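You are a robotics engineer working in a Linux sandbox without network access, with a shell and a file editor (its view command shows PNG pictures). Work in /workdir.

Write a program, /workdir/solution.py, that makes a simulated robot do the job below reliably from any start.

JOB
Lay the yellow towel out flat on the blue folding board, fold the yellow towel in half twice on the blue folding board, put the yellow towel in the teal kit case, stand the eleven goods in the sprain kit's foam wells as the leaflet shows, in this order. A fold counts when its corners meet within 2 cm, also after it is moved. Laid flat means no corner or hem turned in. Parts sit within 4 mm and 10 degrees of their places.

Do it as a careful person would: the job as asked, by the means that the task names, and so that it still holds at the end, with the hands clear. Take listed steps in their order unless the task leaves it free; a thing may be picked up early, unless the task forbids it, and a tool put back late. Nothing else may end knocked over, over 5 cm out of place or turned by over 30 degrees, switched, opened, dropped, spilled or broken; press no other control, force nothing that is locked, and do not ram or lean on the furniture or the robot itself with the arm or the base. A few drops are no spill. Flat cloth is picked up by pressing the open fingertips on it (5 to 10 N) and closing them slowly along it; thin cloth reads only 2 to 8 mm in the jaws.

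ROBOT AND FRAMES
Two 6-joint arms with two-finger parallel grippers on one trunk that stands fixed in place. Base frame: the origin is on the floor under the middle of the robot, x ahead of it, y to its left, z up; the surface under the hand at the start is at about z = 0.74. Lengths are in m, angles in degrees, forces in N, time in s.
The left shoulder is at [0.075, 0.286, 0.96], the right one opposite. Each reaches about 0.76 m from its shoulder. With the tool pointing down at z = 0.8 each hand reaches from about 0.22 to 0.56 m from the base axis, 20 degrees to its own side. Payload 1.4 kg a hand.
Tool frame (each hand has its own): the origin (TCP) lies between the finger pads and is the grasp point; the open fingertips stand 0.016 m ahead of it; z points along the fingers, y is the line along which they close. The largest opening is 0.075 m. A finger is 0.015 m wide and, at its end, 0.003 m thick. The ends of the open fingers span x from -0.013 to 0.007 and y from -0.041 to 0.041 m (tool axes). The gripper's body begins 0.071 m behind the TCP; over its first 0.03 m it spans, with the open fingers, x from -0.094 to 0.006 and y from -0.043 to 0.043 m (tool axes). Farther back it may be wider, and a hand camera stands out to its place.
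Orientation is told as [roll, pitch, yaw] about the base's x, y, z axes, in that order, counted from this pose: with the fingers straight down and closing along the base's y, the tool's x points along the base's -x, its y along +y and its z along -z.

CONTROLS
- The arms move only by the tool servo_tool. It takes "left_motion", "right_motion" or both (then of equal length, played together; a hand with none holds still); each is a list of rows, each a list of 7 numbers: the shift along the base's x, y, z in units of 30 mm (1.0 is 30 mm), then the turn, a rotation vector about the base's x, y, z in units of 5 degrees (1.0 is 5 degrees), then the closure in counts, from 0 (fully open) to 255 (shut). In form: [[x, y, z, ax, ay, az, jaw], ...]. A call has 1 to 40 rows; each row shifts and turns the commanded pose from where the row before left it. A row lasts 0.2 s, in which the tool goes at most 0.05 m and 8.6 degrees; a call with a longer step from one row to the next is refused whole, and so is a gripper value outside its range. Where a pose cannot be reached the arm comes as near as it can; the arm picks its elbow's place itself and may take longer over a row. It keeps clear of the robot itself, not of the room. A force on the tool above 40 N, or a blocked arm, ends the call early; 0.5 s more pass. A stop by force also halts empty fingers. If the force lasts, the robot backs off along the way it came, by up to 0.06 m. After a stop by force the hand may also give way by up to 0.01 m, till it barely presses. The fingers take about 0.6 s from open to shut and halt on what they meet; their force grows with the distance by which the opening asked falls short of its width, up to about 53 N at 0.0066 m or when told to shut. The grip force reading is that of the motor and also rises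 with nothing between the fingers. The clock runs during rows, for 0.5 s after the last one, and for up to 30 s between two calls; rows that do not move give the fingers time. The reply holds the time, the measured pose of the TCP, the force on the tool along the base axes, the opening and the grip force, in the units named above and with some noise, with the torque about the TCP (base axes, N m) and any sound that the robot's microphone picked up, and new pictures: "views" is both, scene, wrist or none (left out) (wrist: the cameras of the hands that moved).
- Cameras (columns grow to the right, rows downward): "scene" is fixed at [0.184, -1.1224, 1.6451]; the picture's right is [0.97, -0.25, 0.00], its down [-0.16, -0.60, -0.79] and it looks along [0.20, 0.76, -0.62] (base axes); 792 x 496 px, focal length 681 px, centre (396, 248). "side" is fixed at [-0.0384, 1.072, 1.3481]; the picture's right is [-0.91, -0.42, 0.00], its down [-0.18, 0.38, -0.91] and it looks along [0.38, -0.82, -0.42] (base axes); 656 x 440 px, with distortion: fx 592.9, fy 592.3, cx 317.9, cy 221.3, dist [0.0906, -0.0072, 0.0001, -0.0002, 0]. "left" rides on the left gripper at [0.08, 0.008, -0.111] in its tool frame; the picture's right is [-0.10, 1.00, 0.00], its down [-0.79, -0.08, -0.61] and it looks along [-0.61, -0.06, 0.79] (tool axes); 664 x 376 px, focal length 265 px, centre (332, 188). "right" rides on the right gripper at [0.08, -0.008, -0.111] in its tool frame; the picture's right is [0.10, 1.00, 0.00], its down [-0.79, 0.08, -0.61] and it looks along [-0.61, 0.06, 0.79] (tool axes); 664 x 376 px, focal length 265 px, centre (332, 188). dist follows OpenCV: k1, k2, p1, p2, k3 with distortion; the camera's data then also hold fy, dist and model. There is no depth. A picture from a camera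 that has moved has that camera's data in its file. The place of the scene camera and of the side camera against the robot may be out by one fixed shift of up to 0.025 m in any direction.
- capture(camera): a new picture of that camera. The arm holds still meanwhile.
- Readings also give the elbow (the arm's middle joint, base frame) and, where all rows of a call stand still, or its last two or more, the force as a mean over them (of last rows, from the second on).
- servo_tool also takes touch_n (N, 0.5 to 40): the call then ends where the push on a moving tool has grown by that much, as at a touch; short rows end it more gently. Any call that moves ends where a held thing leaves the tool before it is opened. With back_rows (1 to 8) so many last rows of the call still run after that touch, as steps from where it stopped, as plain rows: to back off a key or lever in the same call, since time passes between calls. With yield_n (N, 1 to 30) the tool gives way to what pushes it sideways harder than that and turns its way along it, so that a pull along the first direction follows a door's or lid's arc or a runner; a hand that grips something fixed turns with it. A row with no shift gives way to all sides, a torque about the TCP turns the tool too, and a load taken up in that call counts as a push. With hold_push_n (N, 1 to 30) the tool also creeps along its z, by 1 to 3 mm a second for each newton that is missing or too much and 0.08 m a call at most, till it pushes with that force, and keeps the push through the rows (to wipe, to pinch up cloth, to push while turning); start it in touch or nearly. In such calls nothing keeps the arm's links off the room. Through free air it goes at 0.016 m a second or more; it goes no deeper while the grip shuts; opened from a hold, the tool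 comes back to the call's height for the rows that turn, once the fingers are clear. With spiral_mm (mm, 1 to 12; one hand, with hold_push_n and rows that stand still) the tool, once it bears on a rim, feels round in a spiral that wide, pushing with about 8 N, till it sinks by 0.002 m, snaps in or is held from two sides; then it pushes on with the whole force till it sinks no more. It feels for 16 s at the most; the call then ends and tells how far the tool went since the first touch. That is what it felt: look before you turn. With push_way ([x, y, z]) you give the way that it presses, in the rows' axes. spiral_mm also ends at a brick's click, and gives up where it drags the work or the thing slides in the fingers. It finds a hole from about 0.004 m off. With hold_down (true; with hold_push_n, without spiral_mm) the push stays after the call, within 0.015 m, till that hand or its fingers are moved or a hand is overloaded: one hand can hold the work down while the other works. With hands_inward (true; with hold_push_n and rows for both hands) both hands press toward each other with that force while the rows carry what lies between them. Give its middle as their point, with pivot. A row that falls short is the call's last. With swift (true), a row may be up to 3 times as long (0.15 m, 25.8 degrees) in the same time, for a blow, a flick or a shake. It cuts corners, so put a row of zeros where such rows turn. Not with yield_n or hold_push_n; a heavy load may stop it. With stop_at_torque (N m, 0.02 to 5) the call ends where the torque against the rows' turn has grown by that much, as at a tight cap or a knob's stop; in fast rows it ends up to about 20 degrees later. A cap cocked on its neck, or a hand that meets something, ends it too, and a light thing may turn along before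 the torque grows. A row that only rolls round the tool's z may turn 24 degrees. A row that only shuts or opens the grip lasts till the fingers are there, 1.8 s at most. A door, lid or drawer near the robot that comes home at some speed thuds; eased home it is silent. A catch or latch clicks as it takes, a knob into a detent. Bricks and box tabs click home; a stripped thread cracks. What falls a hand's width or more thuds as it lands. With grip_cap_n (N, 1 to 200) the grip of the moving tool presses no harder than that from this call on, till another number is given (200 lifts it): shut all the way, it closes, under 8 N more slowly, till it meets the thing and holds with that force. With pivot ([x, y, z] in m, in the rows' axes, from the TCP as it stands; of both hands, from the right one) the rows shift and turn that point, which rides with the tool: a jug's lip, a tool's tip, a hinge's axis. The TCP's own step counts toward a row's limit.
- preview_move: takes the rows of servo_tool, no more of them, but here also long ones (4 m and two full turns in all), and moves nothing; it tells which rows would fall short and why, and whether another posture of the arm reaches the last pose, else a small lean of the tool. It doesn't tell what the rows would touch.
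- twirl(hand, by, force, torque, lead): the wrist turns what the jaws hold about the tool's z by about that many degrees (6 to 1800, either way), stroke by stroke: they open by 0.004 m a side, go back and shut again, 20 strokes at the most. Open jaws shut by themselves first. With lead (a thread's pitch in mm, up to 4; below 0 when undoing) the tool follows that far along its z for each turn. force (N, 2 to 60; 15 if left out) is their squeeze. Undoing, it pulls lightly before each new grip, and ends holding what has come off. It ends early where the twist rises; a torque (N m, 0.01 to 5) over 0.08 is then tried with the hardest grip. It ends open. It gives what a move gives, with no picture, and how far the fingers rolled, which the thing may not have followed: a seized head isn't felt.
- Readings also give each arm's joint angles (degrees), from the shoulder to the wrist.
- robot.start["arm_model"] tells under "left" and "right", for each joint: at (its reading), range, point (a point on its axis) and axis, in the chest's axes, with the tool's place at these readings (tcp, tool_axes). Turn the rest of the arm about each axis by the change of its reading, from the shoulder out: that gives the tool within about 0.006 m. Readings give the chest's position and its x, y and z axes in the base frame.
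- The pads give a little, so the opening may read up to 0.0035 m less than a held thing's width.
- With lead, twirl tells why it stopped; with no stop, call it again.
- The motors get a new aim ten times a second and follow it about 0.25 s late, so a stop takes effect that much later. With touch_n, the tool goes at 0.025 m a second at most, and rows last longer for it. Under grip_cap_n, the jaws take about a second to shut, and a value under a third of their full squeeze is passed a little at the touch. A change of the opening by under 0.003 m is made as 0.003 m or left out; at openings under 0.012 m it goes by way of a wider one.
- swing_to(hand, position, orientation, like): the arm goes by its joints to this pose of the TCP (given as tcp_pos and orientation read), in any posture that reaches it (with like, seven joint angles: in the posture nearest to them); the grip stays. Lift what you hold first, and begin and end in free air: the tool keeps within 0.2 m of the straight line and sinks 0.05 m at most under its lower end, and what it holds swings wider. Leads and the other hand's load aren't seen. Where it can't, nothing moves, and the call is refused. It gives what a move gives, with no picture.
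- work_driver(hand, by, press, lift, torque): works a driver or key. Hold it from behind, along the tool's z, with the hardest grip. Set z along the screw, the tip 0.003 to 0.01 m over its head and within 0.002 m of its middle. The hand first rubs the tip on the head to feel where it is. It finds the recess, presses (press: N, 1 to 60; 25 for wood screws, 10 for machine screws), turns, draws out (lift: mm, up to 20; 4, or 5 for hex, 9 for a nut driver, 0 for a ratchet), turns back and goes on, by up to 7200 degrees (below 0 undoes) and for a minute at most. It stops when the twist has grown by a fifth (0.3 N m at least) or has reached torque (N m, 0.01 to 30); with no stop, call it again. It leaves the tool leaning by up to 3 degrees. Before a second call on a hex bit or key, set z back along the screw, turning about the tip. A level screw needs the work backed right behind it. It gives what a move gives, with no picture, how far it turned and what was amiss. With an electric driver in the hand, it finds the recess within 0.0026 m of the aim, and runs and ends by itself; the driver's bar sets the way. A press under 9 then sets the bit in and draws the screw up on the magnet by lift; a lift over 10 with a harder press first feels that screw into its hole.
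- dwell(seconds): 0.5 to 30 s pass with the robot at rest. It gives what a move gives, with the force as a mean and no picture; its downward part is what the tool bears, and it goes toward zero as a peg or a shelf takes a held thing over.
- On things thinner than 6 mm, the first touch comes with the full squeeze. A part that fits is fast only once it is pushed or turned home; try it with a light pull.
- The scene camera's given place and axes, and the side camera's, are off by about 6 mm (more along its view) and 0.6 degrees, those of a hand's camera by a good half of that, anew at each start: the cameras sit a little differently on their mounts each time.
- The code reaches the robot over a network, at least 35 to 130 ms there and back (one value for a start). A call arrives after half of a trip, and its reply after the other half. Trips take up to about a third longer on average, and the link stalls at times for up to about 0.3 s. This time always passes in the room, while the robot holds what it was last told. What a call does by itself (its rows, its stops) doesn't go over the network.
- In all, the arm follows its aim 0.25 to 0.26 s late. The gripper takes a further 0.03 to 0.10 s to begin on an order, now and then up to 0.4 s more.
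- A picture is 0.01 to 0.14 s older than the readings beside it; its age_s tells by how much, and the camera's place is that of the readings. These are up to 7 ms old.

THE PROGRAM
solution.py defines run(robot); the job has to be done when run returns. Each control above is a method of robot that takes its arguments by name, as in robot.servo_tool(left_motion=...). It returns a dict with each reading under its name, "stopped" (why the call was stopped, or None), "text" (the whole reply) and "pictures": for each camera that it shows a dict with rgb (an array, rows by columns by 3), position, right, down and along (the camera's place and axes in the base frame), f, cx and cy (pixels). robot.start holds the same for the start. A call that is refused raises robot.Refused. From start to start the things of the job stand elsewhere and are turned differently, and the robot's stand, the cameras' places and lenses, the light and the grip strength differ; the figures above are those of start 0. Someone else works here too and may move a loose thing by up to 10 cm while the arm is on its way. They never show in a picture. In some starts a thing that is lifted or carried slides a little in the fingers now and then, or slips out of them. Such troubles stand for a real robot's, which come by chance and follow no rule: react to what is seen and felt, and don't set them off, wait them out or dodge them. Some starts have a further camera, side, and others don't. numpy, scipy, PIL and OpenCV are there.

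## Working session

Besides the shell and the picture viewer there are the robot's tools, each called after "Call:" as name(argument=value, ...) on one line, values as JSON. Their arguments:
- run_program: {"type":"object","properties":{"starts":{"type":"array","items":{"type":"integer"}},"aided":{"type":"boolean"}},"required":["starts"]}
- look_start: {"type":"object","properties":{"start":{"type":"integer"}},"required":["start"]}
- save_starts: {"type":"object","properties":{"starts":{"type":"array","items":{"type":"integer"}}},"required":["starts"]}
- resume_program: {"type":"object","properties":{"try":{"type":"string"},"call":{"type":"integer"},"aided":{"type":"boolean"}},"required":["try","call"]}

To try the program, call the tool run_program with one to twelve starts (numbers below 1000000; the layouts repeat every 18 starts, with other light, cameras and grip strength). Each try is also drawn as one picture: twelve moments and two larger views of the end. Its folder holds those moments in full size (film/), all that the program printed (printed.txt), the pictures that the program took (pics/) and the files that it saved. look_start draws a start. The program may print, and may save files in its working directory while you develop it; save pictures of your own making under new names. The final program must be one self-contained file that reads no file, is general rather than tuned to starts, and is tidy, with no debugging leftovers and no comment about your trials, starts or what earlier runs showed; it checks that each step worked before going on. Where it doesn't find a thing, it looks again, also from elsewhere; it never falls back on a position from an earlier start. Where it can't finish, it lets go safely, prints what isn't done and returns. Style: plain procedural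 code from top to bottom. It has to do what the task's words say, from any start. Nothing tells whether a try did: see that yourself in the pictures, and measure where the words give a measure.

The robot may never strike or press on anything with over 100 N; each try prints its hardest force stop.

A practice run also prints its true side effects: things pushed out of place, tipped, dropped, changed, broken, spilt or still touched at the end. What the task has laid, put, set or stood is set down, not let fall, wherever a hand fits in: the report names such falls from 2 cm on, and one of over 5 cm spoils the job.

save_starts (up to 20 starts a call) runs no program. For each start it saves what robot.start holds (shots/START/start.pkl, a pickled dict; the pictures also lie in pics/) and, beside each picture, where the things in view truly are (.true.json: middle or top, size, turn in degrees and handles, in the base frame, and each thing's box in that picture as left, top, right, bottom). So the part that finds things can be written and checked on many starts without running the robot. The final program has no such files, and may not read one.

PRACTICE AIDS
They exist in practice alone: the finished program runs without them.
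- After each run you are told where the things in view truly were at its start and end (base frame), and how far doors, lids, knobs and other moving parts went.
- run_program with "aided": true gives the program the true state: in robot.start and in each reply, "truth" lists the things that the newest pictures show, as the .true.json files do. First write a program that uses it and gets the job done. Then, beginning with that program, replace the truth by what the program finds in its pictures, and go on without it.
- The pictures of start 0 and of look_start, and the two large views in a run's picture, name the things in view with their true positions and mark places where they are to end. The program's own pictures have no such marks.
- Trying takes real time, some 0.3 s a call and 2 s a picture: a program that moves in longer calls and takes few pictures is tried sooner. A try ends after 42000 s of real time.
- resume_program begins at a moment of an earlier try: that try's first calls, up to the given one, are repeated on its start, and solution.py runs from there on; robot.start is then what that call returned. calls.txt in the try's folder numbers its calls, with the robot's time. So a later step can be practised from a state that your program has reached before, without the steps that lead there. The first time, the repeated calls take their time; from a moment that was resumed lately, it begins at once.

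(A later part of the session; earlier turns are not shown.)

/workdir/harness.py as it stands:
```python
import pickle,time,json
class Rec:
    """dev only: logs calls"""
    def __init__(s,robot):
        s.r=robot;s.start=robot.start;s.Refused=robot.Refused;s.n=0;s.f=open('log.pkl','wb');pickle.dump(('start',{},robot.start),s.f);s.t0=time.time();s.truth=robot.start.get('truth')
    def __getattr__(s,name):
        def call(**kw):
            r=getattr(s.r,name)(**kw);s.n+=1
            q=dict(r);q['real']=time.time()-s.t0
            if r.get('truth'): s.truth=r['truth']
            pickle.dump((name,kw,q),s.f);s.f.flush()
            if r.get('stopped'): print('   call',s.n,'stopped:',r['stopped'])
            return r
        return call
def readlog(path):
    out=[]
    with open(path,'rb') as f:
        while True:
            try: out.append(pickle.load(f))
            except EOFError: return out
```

Call:
run_program(starts=[0,8,3,10], aided=true)

```text
start 0: the program ran to its end; ended at 24 s after 28 calls; force stops 0; side effects: none; picture: runs/004_start0/film.png
truly, at the start (base frame, m): yellow towel middle [0.484, 0.161, 0.764], its own corners [[0.491, 0.249, 0.749], [0.431, 0.143, 0.748], [0.468, 0.025, 0.749], [0.57, 0.229, 0.75]], 35% lying open; blue folding board top [0.455, 0.2, 0.746], turned -90.0 degrees; teal kit case top [0.385, -0.151, 0.744], turned -89.0 degrees; teal kit case middle [0.447, -0.149, 0.752], turned -89.0 degrees; beige crepe bandage middle [0.335, -0.411, 0.765], turned -124.0 degrees; beige crepe bandage middle [0.637, -0.318, 0.765], turned -33.0 degrees; blue spray can middle [0.465, -0.419, 0.785], turned 43.0 degrees; green balm jar middle [0.61, -0.478, 0.76], turned 62.0 degrees; white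 strapping roll middle [0.647, -0.413, 0.752], turned 93.0 degrees; white strapping roll middle [0.44, -0.511, 0.752], turned 53.0 degrees; red plaster box middle [0.462, -0.343, 0.767], turned -37.0 degrees; pink saline vial middle [0.474, -0.294, 0.766], turned -7.0 degrees; pink saline vial middle [0.349, -0.358, 0.766], turned -178.0 degrees; pink saline vial middle [0.577, -0.366, 0.766], turned 151.0 degrees; pink saline vial middle [0.313, -0.471, 0.766], turned 5.0 degrees
truly, at the end (base frame, m): yellow towel middle [0.484, 0.161, 0.764], its own corners [[0.491, 0.249, 0.749], [0.431, 0.143, 0.748], [0.468, 0.025, 0.749], [0.57, 0.229, 0.75]], 35% lying open; blue folding board top [0.455, 0.2, 0.746], turned -90.0 degrees; teal kit case top [0.385, -0.151, 0.744], turned -89.0 degrees; teal kit case middle [0.447, -0.149, 0.752], turned -89.0 degrees; beige crepe bandage middle [0.335, -0.411, 0.765], turned -124.0 degrees; beige crepe bandage middle [0.637, -0.318, 0.765], turned -33.0 degrees; blue spray can middle [0.465, -0.419, 0.785], turned 43.0 degrees; green balm jar middle [0.61, -0.478, 0.76], turned 62.0 degrees; white strapping roll middle [0.647, -0.413, 0.752], turned 93.0 degrees; white strapping roll middle [0.44, -0.511, 0.752], turned 53.0 degrees; red plaster box middle [0.462, -0.343, 0.767], turned -37.0 degrees; pink saline vial middle [0.474, -0.294, 0.766], turned -7.0 degrees; pink saline vial middle [0.349, -0.358, 0.766], turned -178.0 degrees; pink saline vial middle [0.577, -0.366, 0.766], turned 151.0 degrees; pink saline vial middle [0.313, -0.471, 0.766], turned 5.0 degrees
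   call 18 stopped: stopped in row 9 (left hand): the arm was blocked; the commanded pose is now the measured one

start 8: the program ran to its end; ended at 66 s after 49 calls; force stops 0; side effects: none; picture: runs/004_start8/film.png
truly, at the start (base frame, m): yellow towel middle [0.353, 0.254, 0.764], its own corners [[0.352, 0.348, 0.749], [0.3, 0.232, 0.749], [0.345, 0.116, 0.749], [0.429, 0.313, 0.749]], 34% lying open; blue folding board top [0.355, 0.25, 0.746], turned -90.0 degrees; teal kit case top [0.275, -0.091, 0.744], turned -89.0 degrees; teal kit case middle [0.337, -0.09, 0.752], turned -89.0 degrees; beige crepe bandage middle [0.226, -0.282, 0.765], turned -110.0 degrees; beige crepe bandage middle [0.297, -0.349, 0.765], turned -16.0 degrees; blue spray can middle [0.568, -0.32, 0.785], turned -39.0 degrees; green balm jar middle [0.461, -0.493, 0.76], turned 81.0 degrees; white strapping roll middle [0.334, -0.453, 0.752], turned 60.0 degrees; white strapping roll middle [0.401, -0.396, 0.752], turned 0.0 degrees; red plaster box middle [0.465, -0.293, 0.767], turned 28.0 degrees; pink saline vial middle [0.318, -0.246, 0.766], turned -135.0 degrees; pink saline vial middle [0.4, -0.255, 0.766], turned 14.0 degrees; pink saline vial middle [0.528, -0.235, 0.766], turned 1.0 degrees; pink saline vial middle [0.25, -0.485, 0.766], turned 96.0 degrees
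truly, at the end (base frame, m): yellow towel middle [0.353, 0.254, 0.764], its own corners [[0.352, 0.348, 0.749], [0.3, 0.232, 0.749], [0.345, 0.116, 0.749], [0.429, 0.313, 0.749]], 34% lying open; teal kit case top [0.275, -0.091, 0.744], turned -89.0 degrees; teal kit case middle [0.337, -0.09, 0.752], turned -89.0 degrees; beige crepe bandage middle [0.226, -0.282, 0.765], turned -110.0 degrees; beige crepe bandage middle [0.297, -0.349, 0.765], turned -16.0 degrees; blue spray can middle [0.568, -0.32, 0.785], turned -39.0 degrees; green balm jar middle [0.461, -0.493, 0.76], turned 81.0 degrees; white strapping roll middle [0.334, -0.453, 0.752], turned 60.0 degrees; white strapping roll middle [0.401, -0.396, 0.752], turned 0.0 degrees; red plaster box middle [0.465, -0.293, 0.767], turned 28.0 degrees; pink saline vial middle [0.318, -0.246, 0.766], turned -135.0 degrees; pink saline vial middle [0.4, -0.255, 0.766], turned 14.0 degrees; pink saline vial middle [0.528, -0.235, 0.766], turned 1.0 degrees; pink saline vial middle [0.25, -0.485, 0.766], turned 96.0 degrees; leaflet middle [0.719, -0.147, 0.873], turned -86.0 degrees

start 3: the program ran to its end; ended at 144 s after 141 calls; force stops 0; side effects: none; picture: runs/004_start3/film.png
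truly, at the start (base frame, m): yellow towel middle [0.337, 0.341, 0.763], its own corners [[0.314, 0.432, 0.749], [0.291, 0.312, 0.748], [0.392, 0.185, 0.749], [0.41, 0.408, 0.749]], 43% lying open; blue folding board top [0.355, 0.35, 0.746], turned -90.0 degrees; teal kit case top [0.257, 0.024, 0.744], turned -89.0 degrees; teal kit case middle [0.319, 0.025, 0.752], turned -89.0 degrees; beige crepe bandage middle [0.177, -0.277, 0.765], turned 18.0 degrees; beige crepe bandage middle [0.466, -0.339, 0.765], turned 82.0 degrees; blue spray can middle [0.368, -0.284, 0.785], turned -136.0 degrees; green balm jar middle [0.306, -0.375, 0.76], turned -137.0 degrees; white strapping roll middle [0.456, -0.27, 0.752], turned 60.0 degrees; white strapping roll middle [0.324, -0.145, 0.752], turned 154.0 degrees; red plaster box middle [0.433, -0.204, 0.767], turned -81.0 degrees; pink saline vial middle [0.319, -0.212, 0.766], turned 92.0 degrees; pink saline vial middle [0.515, -0.24, 0.766], turned 150.0 degrees; pink saline vial middle [0.556, -0.28, 0.766], turned -105.0 degrees; pink saline vial middle [0.399, -0.372, 0.766], turned -7.0 degrees
truly, at the end (base frame, m): yellow towel middle [0.337, 0.341, 0.763], its own corners [[0.314, 0.432, 0.749], [0.291, 0.312, 0.748], [0.392, 0.185, 0.749], [0.41, 0.408, 0.749]], 43% lying open; blue folding board top [0.355, 0.35, 0.746], turned -90.0 degrees; teal kit case top [0.257, 0.024, 0.744], turned -89.0 degrees; teal kit case middle [0.319, 0.025, 0.752], turned -89.0 degrees; beige crepe bandage middle [0.177, -0.277, 0.765], turned 18.0 degrees; beige crepe bandage middle [0.466, -0.339, 0.765], turned 82.0 degrees; blue spray can middle [0.368, -0.284, 0.785], turned -136.0 degrees; green balm jar middle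 [0.306, -0.375, 0.76], turned -137.0 degrees; white strapping roll middle [0.456, -0.27, 0.752], turned 60.0 degrees; white strapping roll middle [0.324, -0.145, 0.752], turned 154.0 degrees; red plaster box middle [0.433, -0.204, 0.767], turned -81.0 degrees; pink saline vial middle [0.319, -0.212, 0.766], turned 92.0 degrees; pink saline vial middle [0.515, -0.24, 0.766], turned 150.0 degrees; pink saline vial middle [0.556, -0.28, 0.766], turned -105.0 degrees; pink saline vial middle [0.399, -0.372, 0.766], turned -7.0 degrees

start 10: the program ran to its end; ended at 145 s after 144 calls; force stops 0; side effects: none; picture: runs/004_start10/film.png
truly, at the start (base frame, m): yellow towel middle [0.434, 0.375, 0.764], its own corners [[0.446, 0.458, 0.749], [0.378, 0.359, 0.748], [0.427, 0.231, 0.765], [0.513, 0.412, 0.75]], 40% lying open; blue folding board top [0.455, 0.35, 0.746], turned -90.0 degrees; teal kit case top [0.391, 0.009, 0.744], turned -92.0 degrees; teal kit case middle [0.453, 0.007, 0.752], turned -92.0 degrees; beige crepe bandage middle [0.329, -0.176, 0.765], turned -111.0 degrees; beige crepe bandage middle [0.737, -0.314, 0.765], turned -101.0 degrees; blue spray can middle [0.495, -0.386, 0.785], turned 24.0 degrees; green balm jar middle [0.537, -0.314, 0.76], turned -156.0 degrees; white strapping roll middle [0.42, -0.219, 0.752], turned -122.0 degrees; white strapping roll middle [0.343, -0.346, 0.752], turned 118.0 degrees; red plaster box middle [0.573, -0.155, 0.767], turned -109.0 degrees; pink saline vial middle [0.486, -0.174, 0.766], turned -161.0 degrees; pink saline vial middle [0.58, -0.253, 0.766], turned -77.0 degrees; pink saline vial middle [0.398, -0.281, 0.766], turned -13.0 degrees; pink saline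 vial middle [0.597, -0.301, 0.766], turned 36.0 degrees
truly, at the end (base frame, m): yellow towel middle [0.434, 0.375, 0.764], its own corners [[0.446, 0.458, 0.749], [0.378, 0.359, 0.748], [0.427, 0.231, 0.765], [0.513, 0.412, 0.75]], 40% lying open; blue folding board top [0.455, 0.35, 0.746], turned -90.0 degrees; teal kit case top [0.391, 0.009, 0.744], turned -92.0 degrees; teal kit case middle [0.453, 0.007, 0.752], turned -92.0 degrees; beige crepe bandage middle [0.329, -0.176, 0.765], turned -111.0 degrees; beige crepe bandage middle [0.737, -0.314, 0.765], turned -101.0 degrees; blue spray can middle [0.495, -0.386, 0.785], turned 24.0 degrees; green balm jar middle [0.537, -0.314, 0.76], turned -156.0 degrees; white strapping roll middle [0.42, -0.219, 0.752], turned -122.0 degrees; white strapping roll middle [0.343, -0.346, 0.752], turned 118.0 degrees; red plaster box middle [0.573, -0.155, 0.767], turned -109.0 degrees; pink saline vial middle [0.486, -0.174, 0.766], turned -161.0 degrees; pink saline vial middle [0.58, -0.253, 0.766], turned -77.0 degrees; pink saline vial middle [0.398, -0.281, 0.766], turned -13.0 degrees; pink saline vial middle [0.597, -0.301, 0.766], turned 36.0 degrees
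```

```bash
cd /workdir; cat runs/004_start0/dev.txt; echo; cat runs/004_start8/dev.txt; echo; cut -c1-150 runs/004_start10/dev.txt | head -88; python3 - <<'EOF'
import sys;sys.path.insert(0,'/workdir')
from harness import *
print(readlog('/workdir/runs/004_start0/log.pkl')[18][2]['text'])
EOF
```

```text
  look 2 1 (4, 0.0002, 1, 1) moved 0.61 inno [-0.19 -0.96 -0.22] [ 0.21  0.13 -0.26] q [-23.  29. -26.  82.  -0.   2.]
  look 4 1 (4, 0.0002, 1, 1) moved 0.50 inno [ 1.09  0.41 -0.28] [ 0.04 -0.23 -0.09] q [ -6.  24. -15.  81.  -5.  47.]
  look 6 1 (4, 0.0002, 1, 1) moved 0.36 inno [-0.83  1.24  0.7 ] [ 0.15 -0.08  0.33] q [-36.  34.  -5.  66.  -1.  28.]
  look 8 1 (10, 0.0002, 12, 7) moved 2.92 inno [12.79 -2.56 34.3 ] [-1.33 -8.31 -0.  ] q [-10.  68. -63.  86. -20.  71.]
  look 10 1 (4, 0.0002, 1, 14) moved 0.79 inno [ 2.97 -2.08  4.14] [-0.39 -1.76 -0.43] q [-10.  68. -64.  85. -20.  71.]
  look 12 1 (4, 0.0002, 1, 33) moved 0.64 inno [-5.1  -0.52 -4.72] [ 0.59  1.57 -0.52] q [-10.  68. -64.  86. -20.  71.]
  look 14 1 (4, 0.0002, 1, 14) moved 0.66 inno [-3.06 -0.1  -3.07] [ 0.33  0.97 -0.3 ] q [-10.  68. -64.  86. -20.  71.]
  look 16 1 (4, 0.0002, 1, 8) moved 0.68 inno [-2.17  0.01 -2.42] [ 0.22  0.72 -0.2 ] q [-10.  68. -64.  85. -20.  71.]
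  look 19 1 (10, 0.0002, 12, 3) moved 0.44 inno [-12.75  12.16  -9.95] [3.57 4.37 0.09] q [-36.  33.  -4.  66.  -0.  29.]
  look 21 1 (4, 0.0002, 1, 2) moved 0.53 inno [0.71 0.22 1.03] [ 0.02 -0.41  0.15] q [-36.  33.  -4.  65.  -0.  29.]
  look 23 1 (4, 0.0002, 1, 1) moved 0.58 inno [0.8  0.07 0.65] [ 0.02 -0.28  0.06] q [-36.  33.  -4.  65.  -0.  29.]
  look 25 1 (4, 0.0002, 1, 1) moved 0.58 inno [0.51 0.11 0.48] [ 0.01 -0.21  0.03] q [-36.  33.  -4.  65.  -0.  29.]
  look 27 1 (4, 0.0002, 1, 0) moved 0.61 inno [0.41 0.03 0.34] [ 0.01 -0.18  0.  ] q [-36.  33.  -4.  65.  -0.  29.]

  look 2 1 (4, 0.0002, 1, 3) moved 1.21 inno [1.13 1.63 1.25] [-0.67 -0.24 -0.19] q [ 12.  16.  -9.  82.   1. -18.]
  look 4 1 (4, 0.0002, 1, 3) moved 1.19 inno [2.69 0.29 0.63] [-0.49  0.03 -0.05] q [ 30.  37. -21.  74.   1.  -2.]
  look 6 1 (4, 0.0002, 1, 2) moved 0.99 inno [ 3.84  0.12 -0.23] [-0.3  -0.1  -0.08] q [30. 32.  2. 39. -9. 28.]
  look 8 1 (4, 0.0002, 1, 2) moved 1.68 inno [-1.23  0.33 -0.19] [-0.22 -0.02  0.52] q [ 20.  22.   9.  51.   8. -50.]
  look 11 1 (4, 0.0002, 1, 1) moved 0.26 inno [-0.83  1.94  1.03] [ 0.22  0.43 -0.11] q [-36.  39. -31.  79.  -3.  -3.]
  look 13 1 (4, 0.0002, 1, 1) moved 0.28 inno [-1.34  0.56 -1.71] [0.24 0.12 0.14] q [-47.  35.  -8.  43.   7. -34.]
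  look 15 1 (4, 0.0002, 1, 2) moved 0.46 inno [-0.09 -1.63  0.53] [ 0.34  0.34 -0.33] q [-36.  11.   7.  60. -10.  35.]
35.90534771102956 [0.27 0.04 1.11]
  look 21 0 (10, 0.0002, 12, 0) moved 0.35 inno [0. 0. 0.] [0. 0. 0.] q [-39. -15.   5.  52. -32.  25.]
-13.256024967962512 [ 0.28 -0.02  1.16]
  look 24 0 (10, 0.0002, 12, 0) moved 0.72 inno [0. 0. 0.] [0. 0. 0.] q [-48.  18. -50.  84. -22.  22.]
35.81982699369748 [0.27 0.04 1.11]
  look 29 0 (10, 0.0002, 12, 0) moved 0.63 inno [0. 0. 0.] [0. 0. 0.] q [-40. -15.   5.  56. -32.  26.]
36.030659614925725 [0.27 0.04 1.11]
  look 34 0 (10, 0.0002, 12, 0) moved 0.30 inno [0. 0. 0.] [0. 0. 0.] q [-39. -12.   5.  52. -33.  25.]
36.030659614925725 [0.27 0.04 1.11]
  look 39 0 (10, 0.0002, 12, 0) moved 0.27 inno [0. 0. 0.] [0. 0. 0.] q [-40. -14.   5.  52. -33.  25.]
36.030659614925725 [0.27 0.04 1.11]
  look 44 0 (10, 0.0002, 12, 0) moved 0.25 inno [0. 0. 0.] [0. 0. 0.] q [-40. -14.   5.  52. -33.  25.]
35.81982699369748 [0.27 0.04 1.11]
  look 49 0 (10, 0.0002, 12, 0) moved 0.17 inno [0. 0. 0.] [0. 0. 0.] q [-40. -14.   6.  52. -33.  25.]

  look 2 1 (4, 0.0002, 1, 4) moved 1.52 inno [-1.69  1.59  0.53] [-0.69 -0.2  -0.44] q [ 10.  14.  -6.  79.   2. -13.]
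swing [-0.51  2.81  7.18  0.31 -0.25  0.47]
  look 4 1 (4, 0.0002, 1, 2) moved 0.39 inno [ 0.3   0.66 -3.26] [-0.3  -0.26  0.01] q [ 36.  57. -38.  36. -14.  24.]
 settle 6 [-0.82 -0.39 -1.86 -0.23  0.24  0.19] [0.18 1.52 0.68 1.44 0.68 1.27]
 settle 6 [-0.27 -0.17 -1.1   0.02 -0.19  0.02] [0.09 1.52 0.77 1.44 0.68 1.27]
  look 17 1 (4, 0.0002, 1, 1) moved 0.53 inno [-0.62  1.48 -0.61] [-0.07 -0.08  0.08] q [ 36.  57. -36.  34. -14.  24.]
  down [ 0.49  0.52 -0.55 -0.13  0.2  -0.04]
  down [ 1.01  1.74  0.58  0.42 -0.31 -0.05]
  down [ 0.18  0.47  3.03 -0.13 -0.57  0.04]
  look 21 1 (4, 0.0002, 1, 1) moved 0.45 inno [ 0.71 -0.99 -0.68] [-0.38 -0.11  0.07] q [ 36.  58. -33.  29. -15.  23.]
  up [ -1.32  -4.78 -20.65  -1.42   1.4   -0.48]
swing [ -4.88   2.48 -11.29  -0.99   1.33   0.07]
  look 24 1 (4, 0.0002, 1, 3) moved 1.44 inno [-1.18  1.02 -0.03] [-0.44  0.29  0.19] q [ 26.  56. -37.  47.   8. -10.]
 settle 6 [ 0.36 -0.27 -0.38  0.44 -0.11  0.07] [0.23 1.85 1.04 1.13 0.66 0.95]
 settle 6 [-0.16 -0.39  1.58 -0.06 -0.13  0.01] [0.29 1.99 0.72 1.18 0.87 1.08]
  look 37 1 (4, 0.0002, 1, 2) moved 0.96 inno [-0.59 -0.8   0.54] [-0.37 -0.01 -0.1 ] q [ 25.  54. -36.  45.   8. -10.]
  down [ 1.18  0.77  2.28  0.22 -0.15 -0.09]
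  down [ 0.31  0.1   0.41  0.08 -0.23 -0.05]
  down [ 0.86 -0.37 -0.81 -0.19 -0.1  -0.13]
  look 41 1 (4, 0.0002, 1, 1) moved 0.96 inno [-0.14 -0.27  0.44] [-0.16  0.01  0.1 ] q [ 25.  55. -32.  41.   8. -10.]
  up [-2.09 -1.25 -7.07 -0.3   0.92 -0.03]
swing [ 2.3  -1.    5.64 -0.14 -0.35  0.08]
  look 44 1 (4, 0.0002, 1, 1) moved 0.57 inno [-0.4  -0.34  0.27] [-0.23  0.06 -0.09] q [ 32.  59. -48.  59.  -6.  22.]
 settle 6 [-1.74 -1.41 -1.8  -0.55 -0.05 -0.24] [0.13 1.96 0.59 0.89 0.77 1.01]
 settle 6 [-4.72 -2.35 -6.66 -0.84  0.61 -0.2 ] [0.16 1.91 0.33 0.89 0.77 1.01]
  look 57 1 (4, 0.0002, 1, 1) moved 0.24 inno [-0.51  0.54 -0.19] [-0.05  0.08  0.03] q [ 32.  58. -44.  57.  -6.  22.]
  down [ 4.96  3.5   6.92  0.71 -1.12  0.03]
  down [ 5.6   3.27  7.54  0.74 -1.32 -0.07]
  down [-0.11  0.5   1.95  0.17 -0.2  -0.02]
  look 61 1 (4, 0.0002, 1, 0) moved 0.09 inno [-0.01 -0.    0.36] [-0.   -0.01  0.04] q [ 32.  58. -39.  52.  -6.  22.]
  up [ -0.34  -1.22 -11.5   -0.26   0.49  -0.04]
swing [ 3.34  4.88 11.92  0.74 -0.94 -0.04]
  look 64 1 (4, 0.0002, 1, 1) moved 0.69 inno [-1.02  0.56 -0.61] [-0.06  0.21  0.15] q [ 30.  67. -59.  45.   3.   3.]
 settle 6 [ 0.03 -1.32 -0.23  0.18 -0.32  0.3 ] [0.22 1.67 0.33 1.92 0.76 1.02]
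 settle 6 [ 4.83  3.41  4.35  1.06 -1.18  0.11] [0.12 1.87 1.21 1.51 0.85 0.97]
  look 77 1 (4, 0.0002, 1, 0) moved 0.29 inno [-0.61  0.14 -0.34] [-0.11  0.12  0.08] q [ 30.  67. -57.  43.   3.   3.]
  down [-0.16 -0.85  2.34 -0.2   0.07 -0.06]
  down [ 0.16 -1.18  0.8  -0.1  -0.01 -0.11]
  down [-0.3  -1.1  -2.37 -0.11  0.21 -0.05]
  look 81 1 (4, 0.0002, 1, 1) moved 0.67 inno [-0.35  0.88 -0.03] [-0.02  0.07  0.15] q [ 30.  66. -50.  36.   3.   3.]
  up [ 1.07  0.8  32.79  1.71 -2.89  0.21]
swing [ -8.27   0.17 -40.46  -2.73   2.88  -0.12]
  look 84 1 (4, 0.0002, 1, 2) moved 1.14 inno [-0.32  0.14 -0.42] [-0.41 -0.    0.07] q [ 28.  67. -50.  46.  16. -18.]
 settle 6 [-2.02 -1.45 -0.21 -0.34  0.4   0.22] [0.26 1.81 0.61 0.85 0.81 0.97]
 settle 6 [ 4.26  0.78  4.93  0.47 -1.15 -0.21] [0.25 2.11 1.18 1.33 0.81 0.9 ]
  look 97 1 (4, 0.0002, 1, 2) moved 1.37 inno [-0.77  0.09  0.07] [-0.36 -0.06 -0.01] q [ 27.  62. -48.  44.  17. -18.]
  down [-2.88 -1.79 -6.54 -0.56  0.97 -0.06]
  down [-0.85 -1.49 -2.04 -0.33  0.33 -0.22]
  down [-0.96 -0.08 -0.93 -0.19  0.49  0.06]
  look 101 1 (4, 0.0002, 1, 1) moved 1.75 inno [-0.31  0.34  0.3 ] [-0.13 -0.07  0.11] q [ 27.  62. -43.  39.  17. -19.]
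  up [  0.01  -1.51 -10.33  -0.3    0.83   0.1 ]
swing [ 3.9  -3.03  7.86 -0.58 -1.22  0.11]
  look 104 1 (4, 0.0002, 1, 0) moved 0.75 inno [ 0.18  0.45 -0.26] [ 0.05 -0.01  0.05] q [ 31.  62. -48.  42.  -9.  17.]
 settle 6 [ 5.02  4.37  8.75  0.81 -1.34  0.07] [0.27 1.54 0.51 1.09 0.95 0.97]
 settle 6 [-0.48 -2.53 -3.23 -0.2   0.3  -0.14] [0.28 1.64 0.67 1.09 0.95 0.97]
  look 117 1 (4, 0.0002, 1, 1) moved 0.41 inno [-0.45  0.79  0.26] [0.12 0.02 0.15] q [ 31.  62. -48.  42.  -8.  18.]
  down [-1.84 -1.21 -5.79 -0.56  0.85  0.02]
  down [-1.15 -0.59 -4.12 -0.22  0.54 -0.05]
  down [-3.55  0.26 -6.35 -0.28  0.6   0.32]
  look 121 1 (4, 0.0002, 1, 1) moved 0.48 inno [ 0.38 -0.49 -0.43] [-0.06 -0.   -0.15] q [ 31.  63. -42.  36.  -8.  18.]
  up [ -2.07  -3.69 -20.2   -1.11   1.42  -0.07]
swing [ 6.85  5.35 25.28  2.24 -2.29 -0.08]
  look 124 1 (4, 0.0002, 1, 0) moved 1.16 inno [-0.59 -0.05 -0.44] [-0.09  0.11  0.05] q [ 28.  66. -60.  49.  13. -11.]
 settle 6 [-0.1   0.53  1.16  0.12  0.02  0.28] [0.27 1.97 1.85 1.9  0.8  0.8 ]
 settle 6 [-0.3  -0.27  1.38  0.13 -0.11  0.07] [0.28 2.29 2.16 1.9  0.8  0.8 ]
  look 137 1 (4, 0.0002, 1, 1) moved 0.95 inno [-0.7  -0.47 -0.26] [-0.18  0.16  0.02] q [ 28.  67. -58.  50.  12. -11.]
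  down [ 2.72  0.8  -5.31  0.31 -0.66 -0.09]
  down [ 0.36 -1.64 -0.75 -0.21  0.07 -0.15]
  down [ 1.11  0.68  5.66  0.31 -0.33 -0.08]
  look 141 1 (4, 0.0002, 1, 1) moved 0.58 inno [ 0.04 -0.4  -0.05] [-0.19 -0.03  0.09] q [ 28.  66. -52.  43.  12. -11.]
  up [ 6.59  3.24 13.22  1.67 -3.2   0.05]
swing_to 1.700000000000017 [ 1.4  3.2 -5.2] [0.7, -9.2, 6.3]
swing_to 0.799999999999983 [ 3.7  3.6 -2.3] [0.5, -11.4, 6.1]
clock: 144.6
left_tcp_pos: [0.3433, 0.197, 0.963]
left_orientation: [-0.6, -0.5, -0.6]
left_force: [-0.6, -0.3, 0.6]
left_moment: [0.03, 0.02, 0.0]
left_gripper_width: 0.075
left_finger_force: 0.1
left_joint angles: [17.4, 15.0, 0.0, 91.3, 73.0, 89.6, 16.7]
left_elbow: [0.1439, 0.2741, 1.2149]
right_tcp_pos: [0.3637, -0.2964, 0.9677]
right_orientation: [0.5, -11.4, 6.1]
right_force: [-4.4, 1.1, -1.9]
right_moment: [0.04, -0.07, 0.04]
right_gripper_width: 0.075
right_finger_force: 0.2
clock: 18.5
left_tcp_pos: [0.3551, 0.1147, 0.8763]
left_orientation: [-2.5, 4.4, -64.9]
left_force: [-2.0, 2.7, -1.6]
left_moment: [0.0, -0.02, 0.01]
left_gripper_width: 0.075
left_finger_force: 0.1
left_joint angles: [35.6, 33.2, 0.0, 86.3, 65.6, 89.9, -29.2]
left_elbow: [0.194, 0.204, 1.181]
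right_tcp_pos: [0.2347, -0.4973, 0.9614]
right_orientation: [0.9, 0.7, -1.0]
right_force: [-0.1, 1.1, 0.6]
right_moment: [0.04, -0.02, 0.01]
right_gripper_width: 0.075
right_finger_force: 0.0
right_joint angles: [-42.3, 6.2, 0.0, 102.4, 72.6, 89.8, -41.2]
right_elbow: [0.096, -0.333, 1.2219]
left joints allow a turn about the tool's z of: [90.0, -150.0]
chest position: [-0.0001, -0.0002, 0.9601]
chest axes: [[1.0, 0.0, 0.0], [0.0, 1.0, 0.0], [0.0, 0.0, 1.0]]
stops so far: 1
stopped in row 9 (left hand): the arm was blocked; the commanded pose is now the measured one
```

```bash
cd /workdir && ls -la src runs && cat src/a_core.py
```

```text
runs:
total 44
drwxr-xr-x 11 agent agent 4096 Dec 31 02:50 .
drwxr-xr-x  9 agent agent 4096 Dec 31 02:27 ..
drwxr-xr-x  4 agent agent 4096 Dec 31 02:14 002_start0
drwxr-xr-x  4 agent agent 4096 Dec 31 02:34 003_start0
drwxr-xr-x  4 agent agent 4096 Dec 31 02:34 003_start10
drwxr-xr-x  4 agent agent 4096 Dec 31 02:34 003_start3
drwxr-xr-x  4 agent agent 4096 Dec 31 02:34 003_start8
drwxr-xr-x  4 agent agent 4096 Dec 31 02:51 004_start0
drwxr-xr-x  4 agent agent 4096 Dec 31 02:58 004_start10
drwxr-xr-x  4 agent agent 4096 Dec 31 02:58 004_start3
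drwxr-xr-x  4 agent agent 4096 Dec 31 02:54 004_start8

src:
total 44
drwxr-xr-x 2 agent agent  4096 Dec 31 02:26 .
drwxr-xr-x 9 agent agent  4096 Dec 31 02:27 ..
-rw-r--r-- 1 agent agent  7529 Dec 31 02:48 a_core.py
-rw-r--r-- 1 agent agent 20234 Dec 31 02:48 b_sight.py
-rw-r--r-- 1 agent agent  7277 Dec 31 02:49 c_move.py
"""Flatten and fold the towel, put it in the sprain kit's case, and stand the goods in their wells.

Lengths are in metres and angles in radians. A pose is a pair (position, rotation matrix) in the base frame.
"""
from types import SimpleNamespace

import cv2
import numpy as np
from scipy import ndimage
from scipy.optimize import least_squares
from scipy.spatial.transform import Rotation

DEG = np.pi / 180
UP = np.array([0.0, 0.0, 1.0])
HANDS = ("left", "right")
SIDE = {"left": 1, "right": -1}

# The arms and their hands.
SHOULDER_OUT, SHOULDER_UP = 0.02, 0.0409
UPPER_ARM = np.array([0.0, 0.0, 0.264])
FOREARM = np.array([0.245, 0.0, 0.06])
WRIST = np.array([0.074, 0.0, 0.0])
HAND = np.array([0.1663, 0.0, -0.044])
TOOL_AXES = np.array([[0.0, 0.0, 1.0], [0.0, 1.0, 0.0], [-1.0, 0.0, 0.0]])
POINTING_DOWN = np.diag([-1.0, 1.0, -1.0])
OPEN = 0.075
JOINT_FRICTION = np.array([0.3, 1.35, 1.1, 1.3, 1.0, 1.4]) * DEG
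HOME = np.array([0, 15, 0, 72, 0, 0]) * DEG

# The table, the board and the case. The case's x runs from the towel's bay to the foam.
TABLE_Z = 0.74
BOARD_HALF, BOARD_Z = np.array([0.1883, 0.2083]), 0.746
CASE_HALF, RIM_Z, FOAM_Z, FLOOR_Z = np.array([0.168, 0.110]), 0.763, 0.7575, 0.744
BAY_MIDDLE, BAY_HALF = np.array([-0.0625, 0.0]), np.array([0.102, 0.106])
WELL_PLAY = 0.001

# Half the width (and half the depth, for the box) and the height of each kind of goods.
GOODS = {
    "bandage": (0.021, 0.050),
    "jar": (0.0195, 0.041),
    "can": (0.0175, 0.090),
    "roll": (0.021, 0.025),
    "box": (0.011, 0.055),
    "vial": (0.008, 0.052),
}
BOX_HALF = np.array([0.020, 0.011])

# The leaflet's plan, in its order: which kind goes where in the case.
WELLS = [
    ("bandage", (0.135, 0.0795)), ("bandage", (0.135, 0.0265)),
    ("jar", (0.135, -0.0787)), ("can", (0.135, -0.0265)),
    ("roll", (0.076, 0.0795)), ("roll", (0.076, 0.0265)),
    ("box", (0.076, -0.0177)),
    ("vial", (0.0911, -0.0568)), ("vial", (0.0911, -0.0878)),
    ("vial", (0.0611, -0.0568)), ("vial", (0.0611, -0.0878)),
]

S = SimpleNamespace()


class Stuck(Exception):
    """A step cannot be finished."""


# ---------------------------------------------------------------------------------------------- geometry

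def rot_x(a):
    c, s = np.cos(a), np.sin(a)
    return np.array([[1, 0, 0], [0, c, -s], [0, s, c]])


def rot_y(a):
    c, s = np.cos(a), np.sin(a)
    return np.array([[c, 0, s], [0, 1, 0], [-s, 0, c]])


def rot_z(a):
    c, s = np.cos(a), np.sin(a)
    return np.array([[c, -s, 0], [s, c, 0], [0, 0, 1]])


def turn_of(vector):
    return cv2.Rodrigues(np.asarray(vector, float))[0]


def vector_of(turn):
    return Rotation.from_matrix(turn).as_rotvec()


def wrap(a, period=2 * np.pi):
    return (a + period / 2) % period - period / 2


def norm(v):
    return np.linalg.norm(v, axis=-1)


def unit(v):
    return v / (norm(v)[..., None] + 1e-12)


def heading_of(v):
    return np.arctan2(v[..., 1], v[..., 0])


def direction(a):
    return np.stack([np.cos(a), np.sin(a)], -1)


def at_height(xy, z):
    xy = np.asarray(xy, float)[..., :2]
    return np.concatenate([xy, np.broadcast_to(z, xy.shape[:-1])[..., None]], -1)


def from_frame(frame, xy):
    """Points given in a level frame (x, y, yaw), in the base frame."""
    return np.asarray(xy)[..., :2] @ rot_z(frame[2])[:2, :2].T + frame[:2]


def to_frame(frame, xy):
    return (np.asarray(xy)[..., :2] - frame[:2]) @ rot_z(frame[2])[:2, :2]


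def outside_box(xy, half):
    """Signed distance from a centred rectangle or box."""
    d = np.abs(xy) - half
    return norm(np.maximum(d, 0)) + np.minimum(d.max(-1), 0)


def attitude(heading, tilt):
    """Tool axes that close on a level line across `heading`, the fingers leaning that way by `tilt`."""
    return rot_z(heading) @ rot_y(-tilt) @ POINTING_DOWN


def blend(a, b, share):
    return a[0] + (b[0] - a[0]) * share, turn_of(vector_of(b[1] @ a[1].T) * share) @ a[1]


# -------------------------------------------------------------------------------------------- kinematics

def forward(hand, q):
    swing = rot_z(q[0])
    upper, fore, wrist = rot_y(q[1]), rot_y(q[1] + q[2]), rot_y(q[1] + q[2] + q[3])
    tool = wrist @ rot_z(q[4]) @ rot_x(q[5])
    tcp = [SHOULDER_OUT, 0, 0] + upper @ UPPER_ARM + fore @ FOREARM + wrist @ WRIST + tool @ HAND
    return S.base[hand] + swing @ tcp, swing @ tool @ TOOL_AXES


def inverse(hand, pose):
    """The joint angles for a pose, and how far they stay from their ends (below zero if out of reach)."""
    tool = pose[1] @ TOOL_AXES.T
    centre = pose[0] - S.base[hand] - tool @ HAND
    swing = np.arctan2(centre[1], centre[0])
    m = rot_z(-swing) @ tool
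    pitch, yaw = np.arctan2(-m[2, 0], m[0, 0]), np.arcsin(np.clip(m[1, 0], -1, 1))
    roll = np.arctan2(-m[1, 2], m[1, 1])
    out = np.hypot(centre[0], centre[1]) - SHOULDER_OUT - WRIST[0] * np.cos(pitch)
    up = centre[2] + WRIST[0] * np.sin(pitch)
    a, b, span = UPPER_ARM[2], np.hypot(FOREARM[0], FOREARM[2]), np.hypot(out, up)
    cosine = (span ** 2 - a ** 2 - b ** 2) / (2 * a * b)
    bend = np.arccos(np.clip(cosine, -1, 1))
    shoulder = np.arctan2(out, up) - np.arctan2(b * np.sin(bend), a + b * np.cos(bend))
    elbow = bend - np.arctan2(FOREARM[0], FOREARM[2])
    q = np.array([swing, shoulder, elbow, pitch - shoulder - elbow, yaw, roll])
    low, high = S.limits[hand]
    return q, min((q - low).min(), (high - q).min(), bend - 12 * DEG, 5 * (1 - cosine))


def jacobian(hand, q, point=(0, 0, 0)):
    """How a point that rides with the tool moves with each joint."""
    poses = [forward(hand, q + nudge) for nudge in np.vstack([np.zeros(6), 1e-6 * np.eye(6)])]
    places = np.array([tcp + axes @ point for tcp, axes in poses])
    return (places[1:] - places[0]).T / 1e-6


def joints_for(hand, pose):
    """The motor angles that put the real tool at a pose, and their room to spare."""
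    part = S.x[PART[hand]]
    q, room = inverse(hand, (pose[0] - part[SHIFT], pose[1]))
    q = q - joint_errors(part, q, S.play[hand]) - S.slack[hand]
    low, high = S.limits[hand]
    stretch = q[2] + np.arctan2(FOREARM[0], FOREARM[2]) - 12 * DEG
    return q, min((q - low).min(), (high - q).min(), stretch, room + 8 * DEG)


def tool_pose(hand):
    return real_pose(hand, S.x[PART[hand]], S.q[hand], S.play[hand], S.slack[hand])


def bearing(hand, xy):
    return heading_of(np.asarray(xy)[:2] - S.base[hand][:2])


def opening(hand):
    return S.reply[hand + "_gripper_width"]


def read_pose(reply, hand):
    turn = Rotation.from_euler("xyz", reply[hand + "_orientation"], degrees=True).as_matrix()
    return np.array(reply[hand + "_tcp_pos"]), turn @ POINTING_DOWN


def take_readings(reply):
    S.reply = reply
    S.q = {hand: inverse(hand, read_pose(reply, hand))[0] for hand in HANDS}


def set_up(robot):
    S.__dict__.clear()
    S.robot, S.base, S.limits, S.play, S.jaw, S.aim, S.friction, S.doubt = robot, {}, {}, {}, {}, {}, {}, {}
    for hand in HANDS:
        model = robot.start["arm_model"][hand]
        S.base[hand] = np.round(robot.start["chest position"], 3) + model["point"][0] + SHOULDER_UP * UP
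        ends = (np.delete(model["range"], 2, 0).T - [0, 0, 90, 0, 90, 0]) * DEG
        S.limits[hand] = np.sort(ends * [-SIDE[hand], 1, 1, 1, SIDE[hand], -SIDE[hand]], 0)
        S.play[hand], S.jaw[hand], S.aim[hand] = np.zeros(6), OPEN, read_pose(robot.start, hand)
        S.friction[hand] = JOINT_FRICTION.copy()
        S.doubt[hand] = np.eye(2) * (0.3 * JOINT_FRICTION[:, None, None]) ** 2
    take_readings(robot.start)
```

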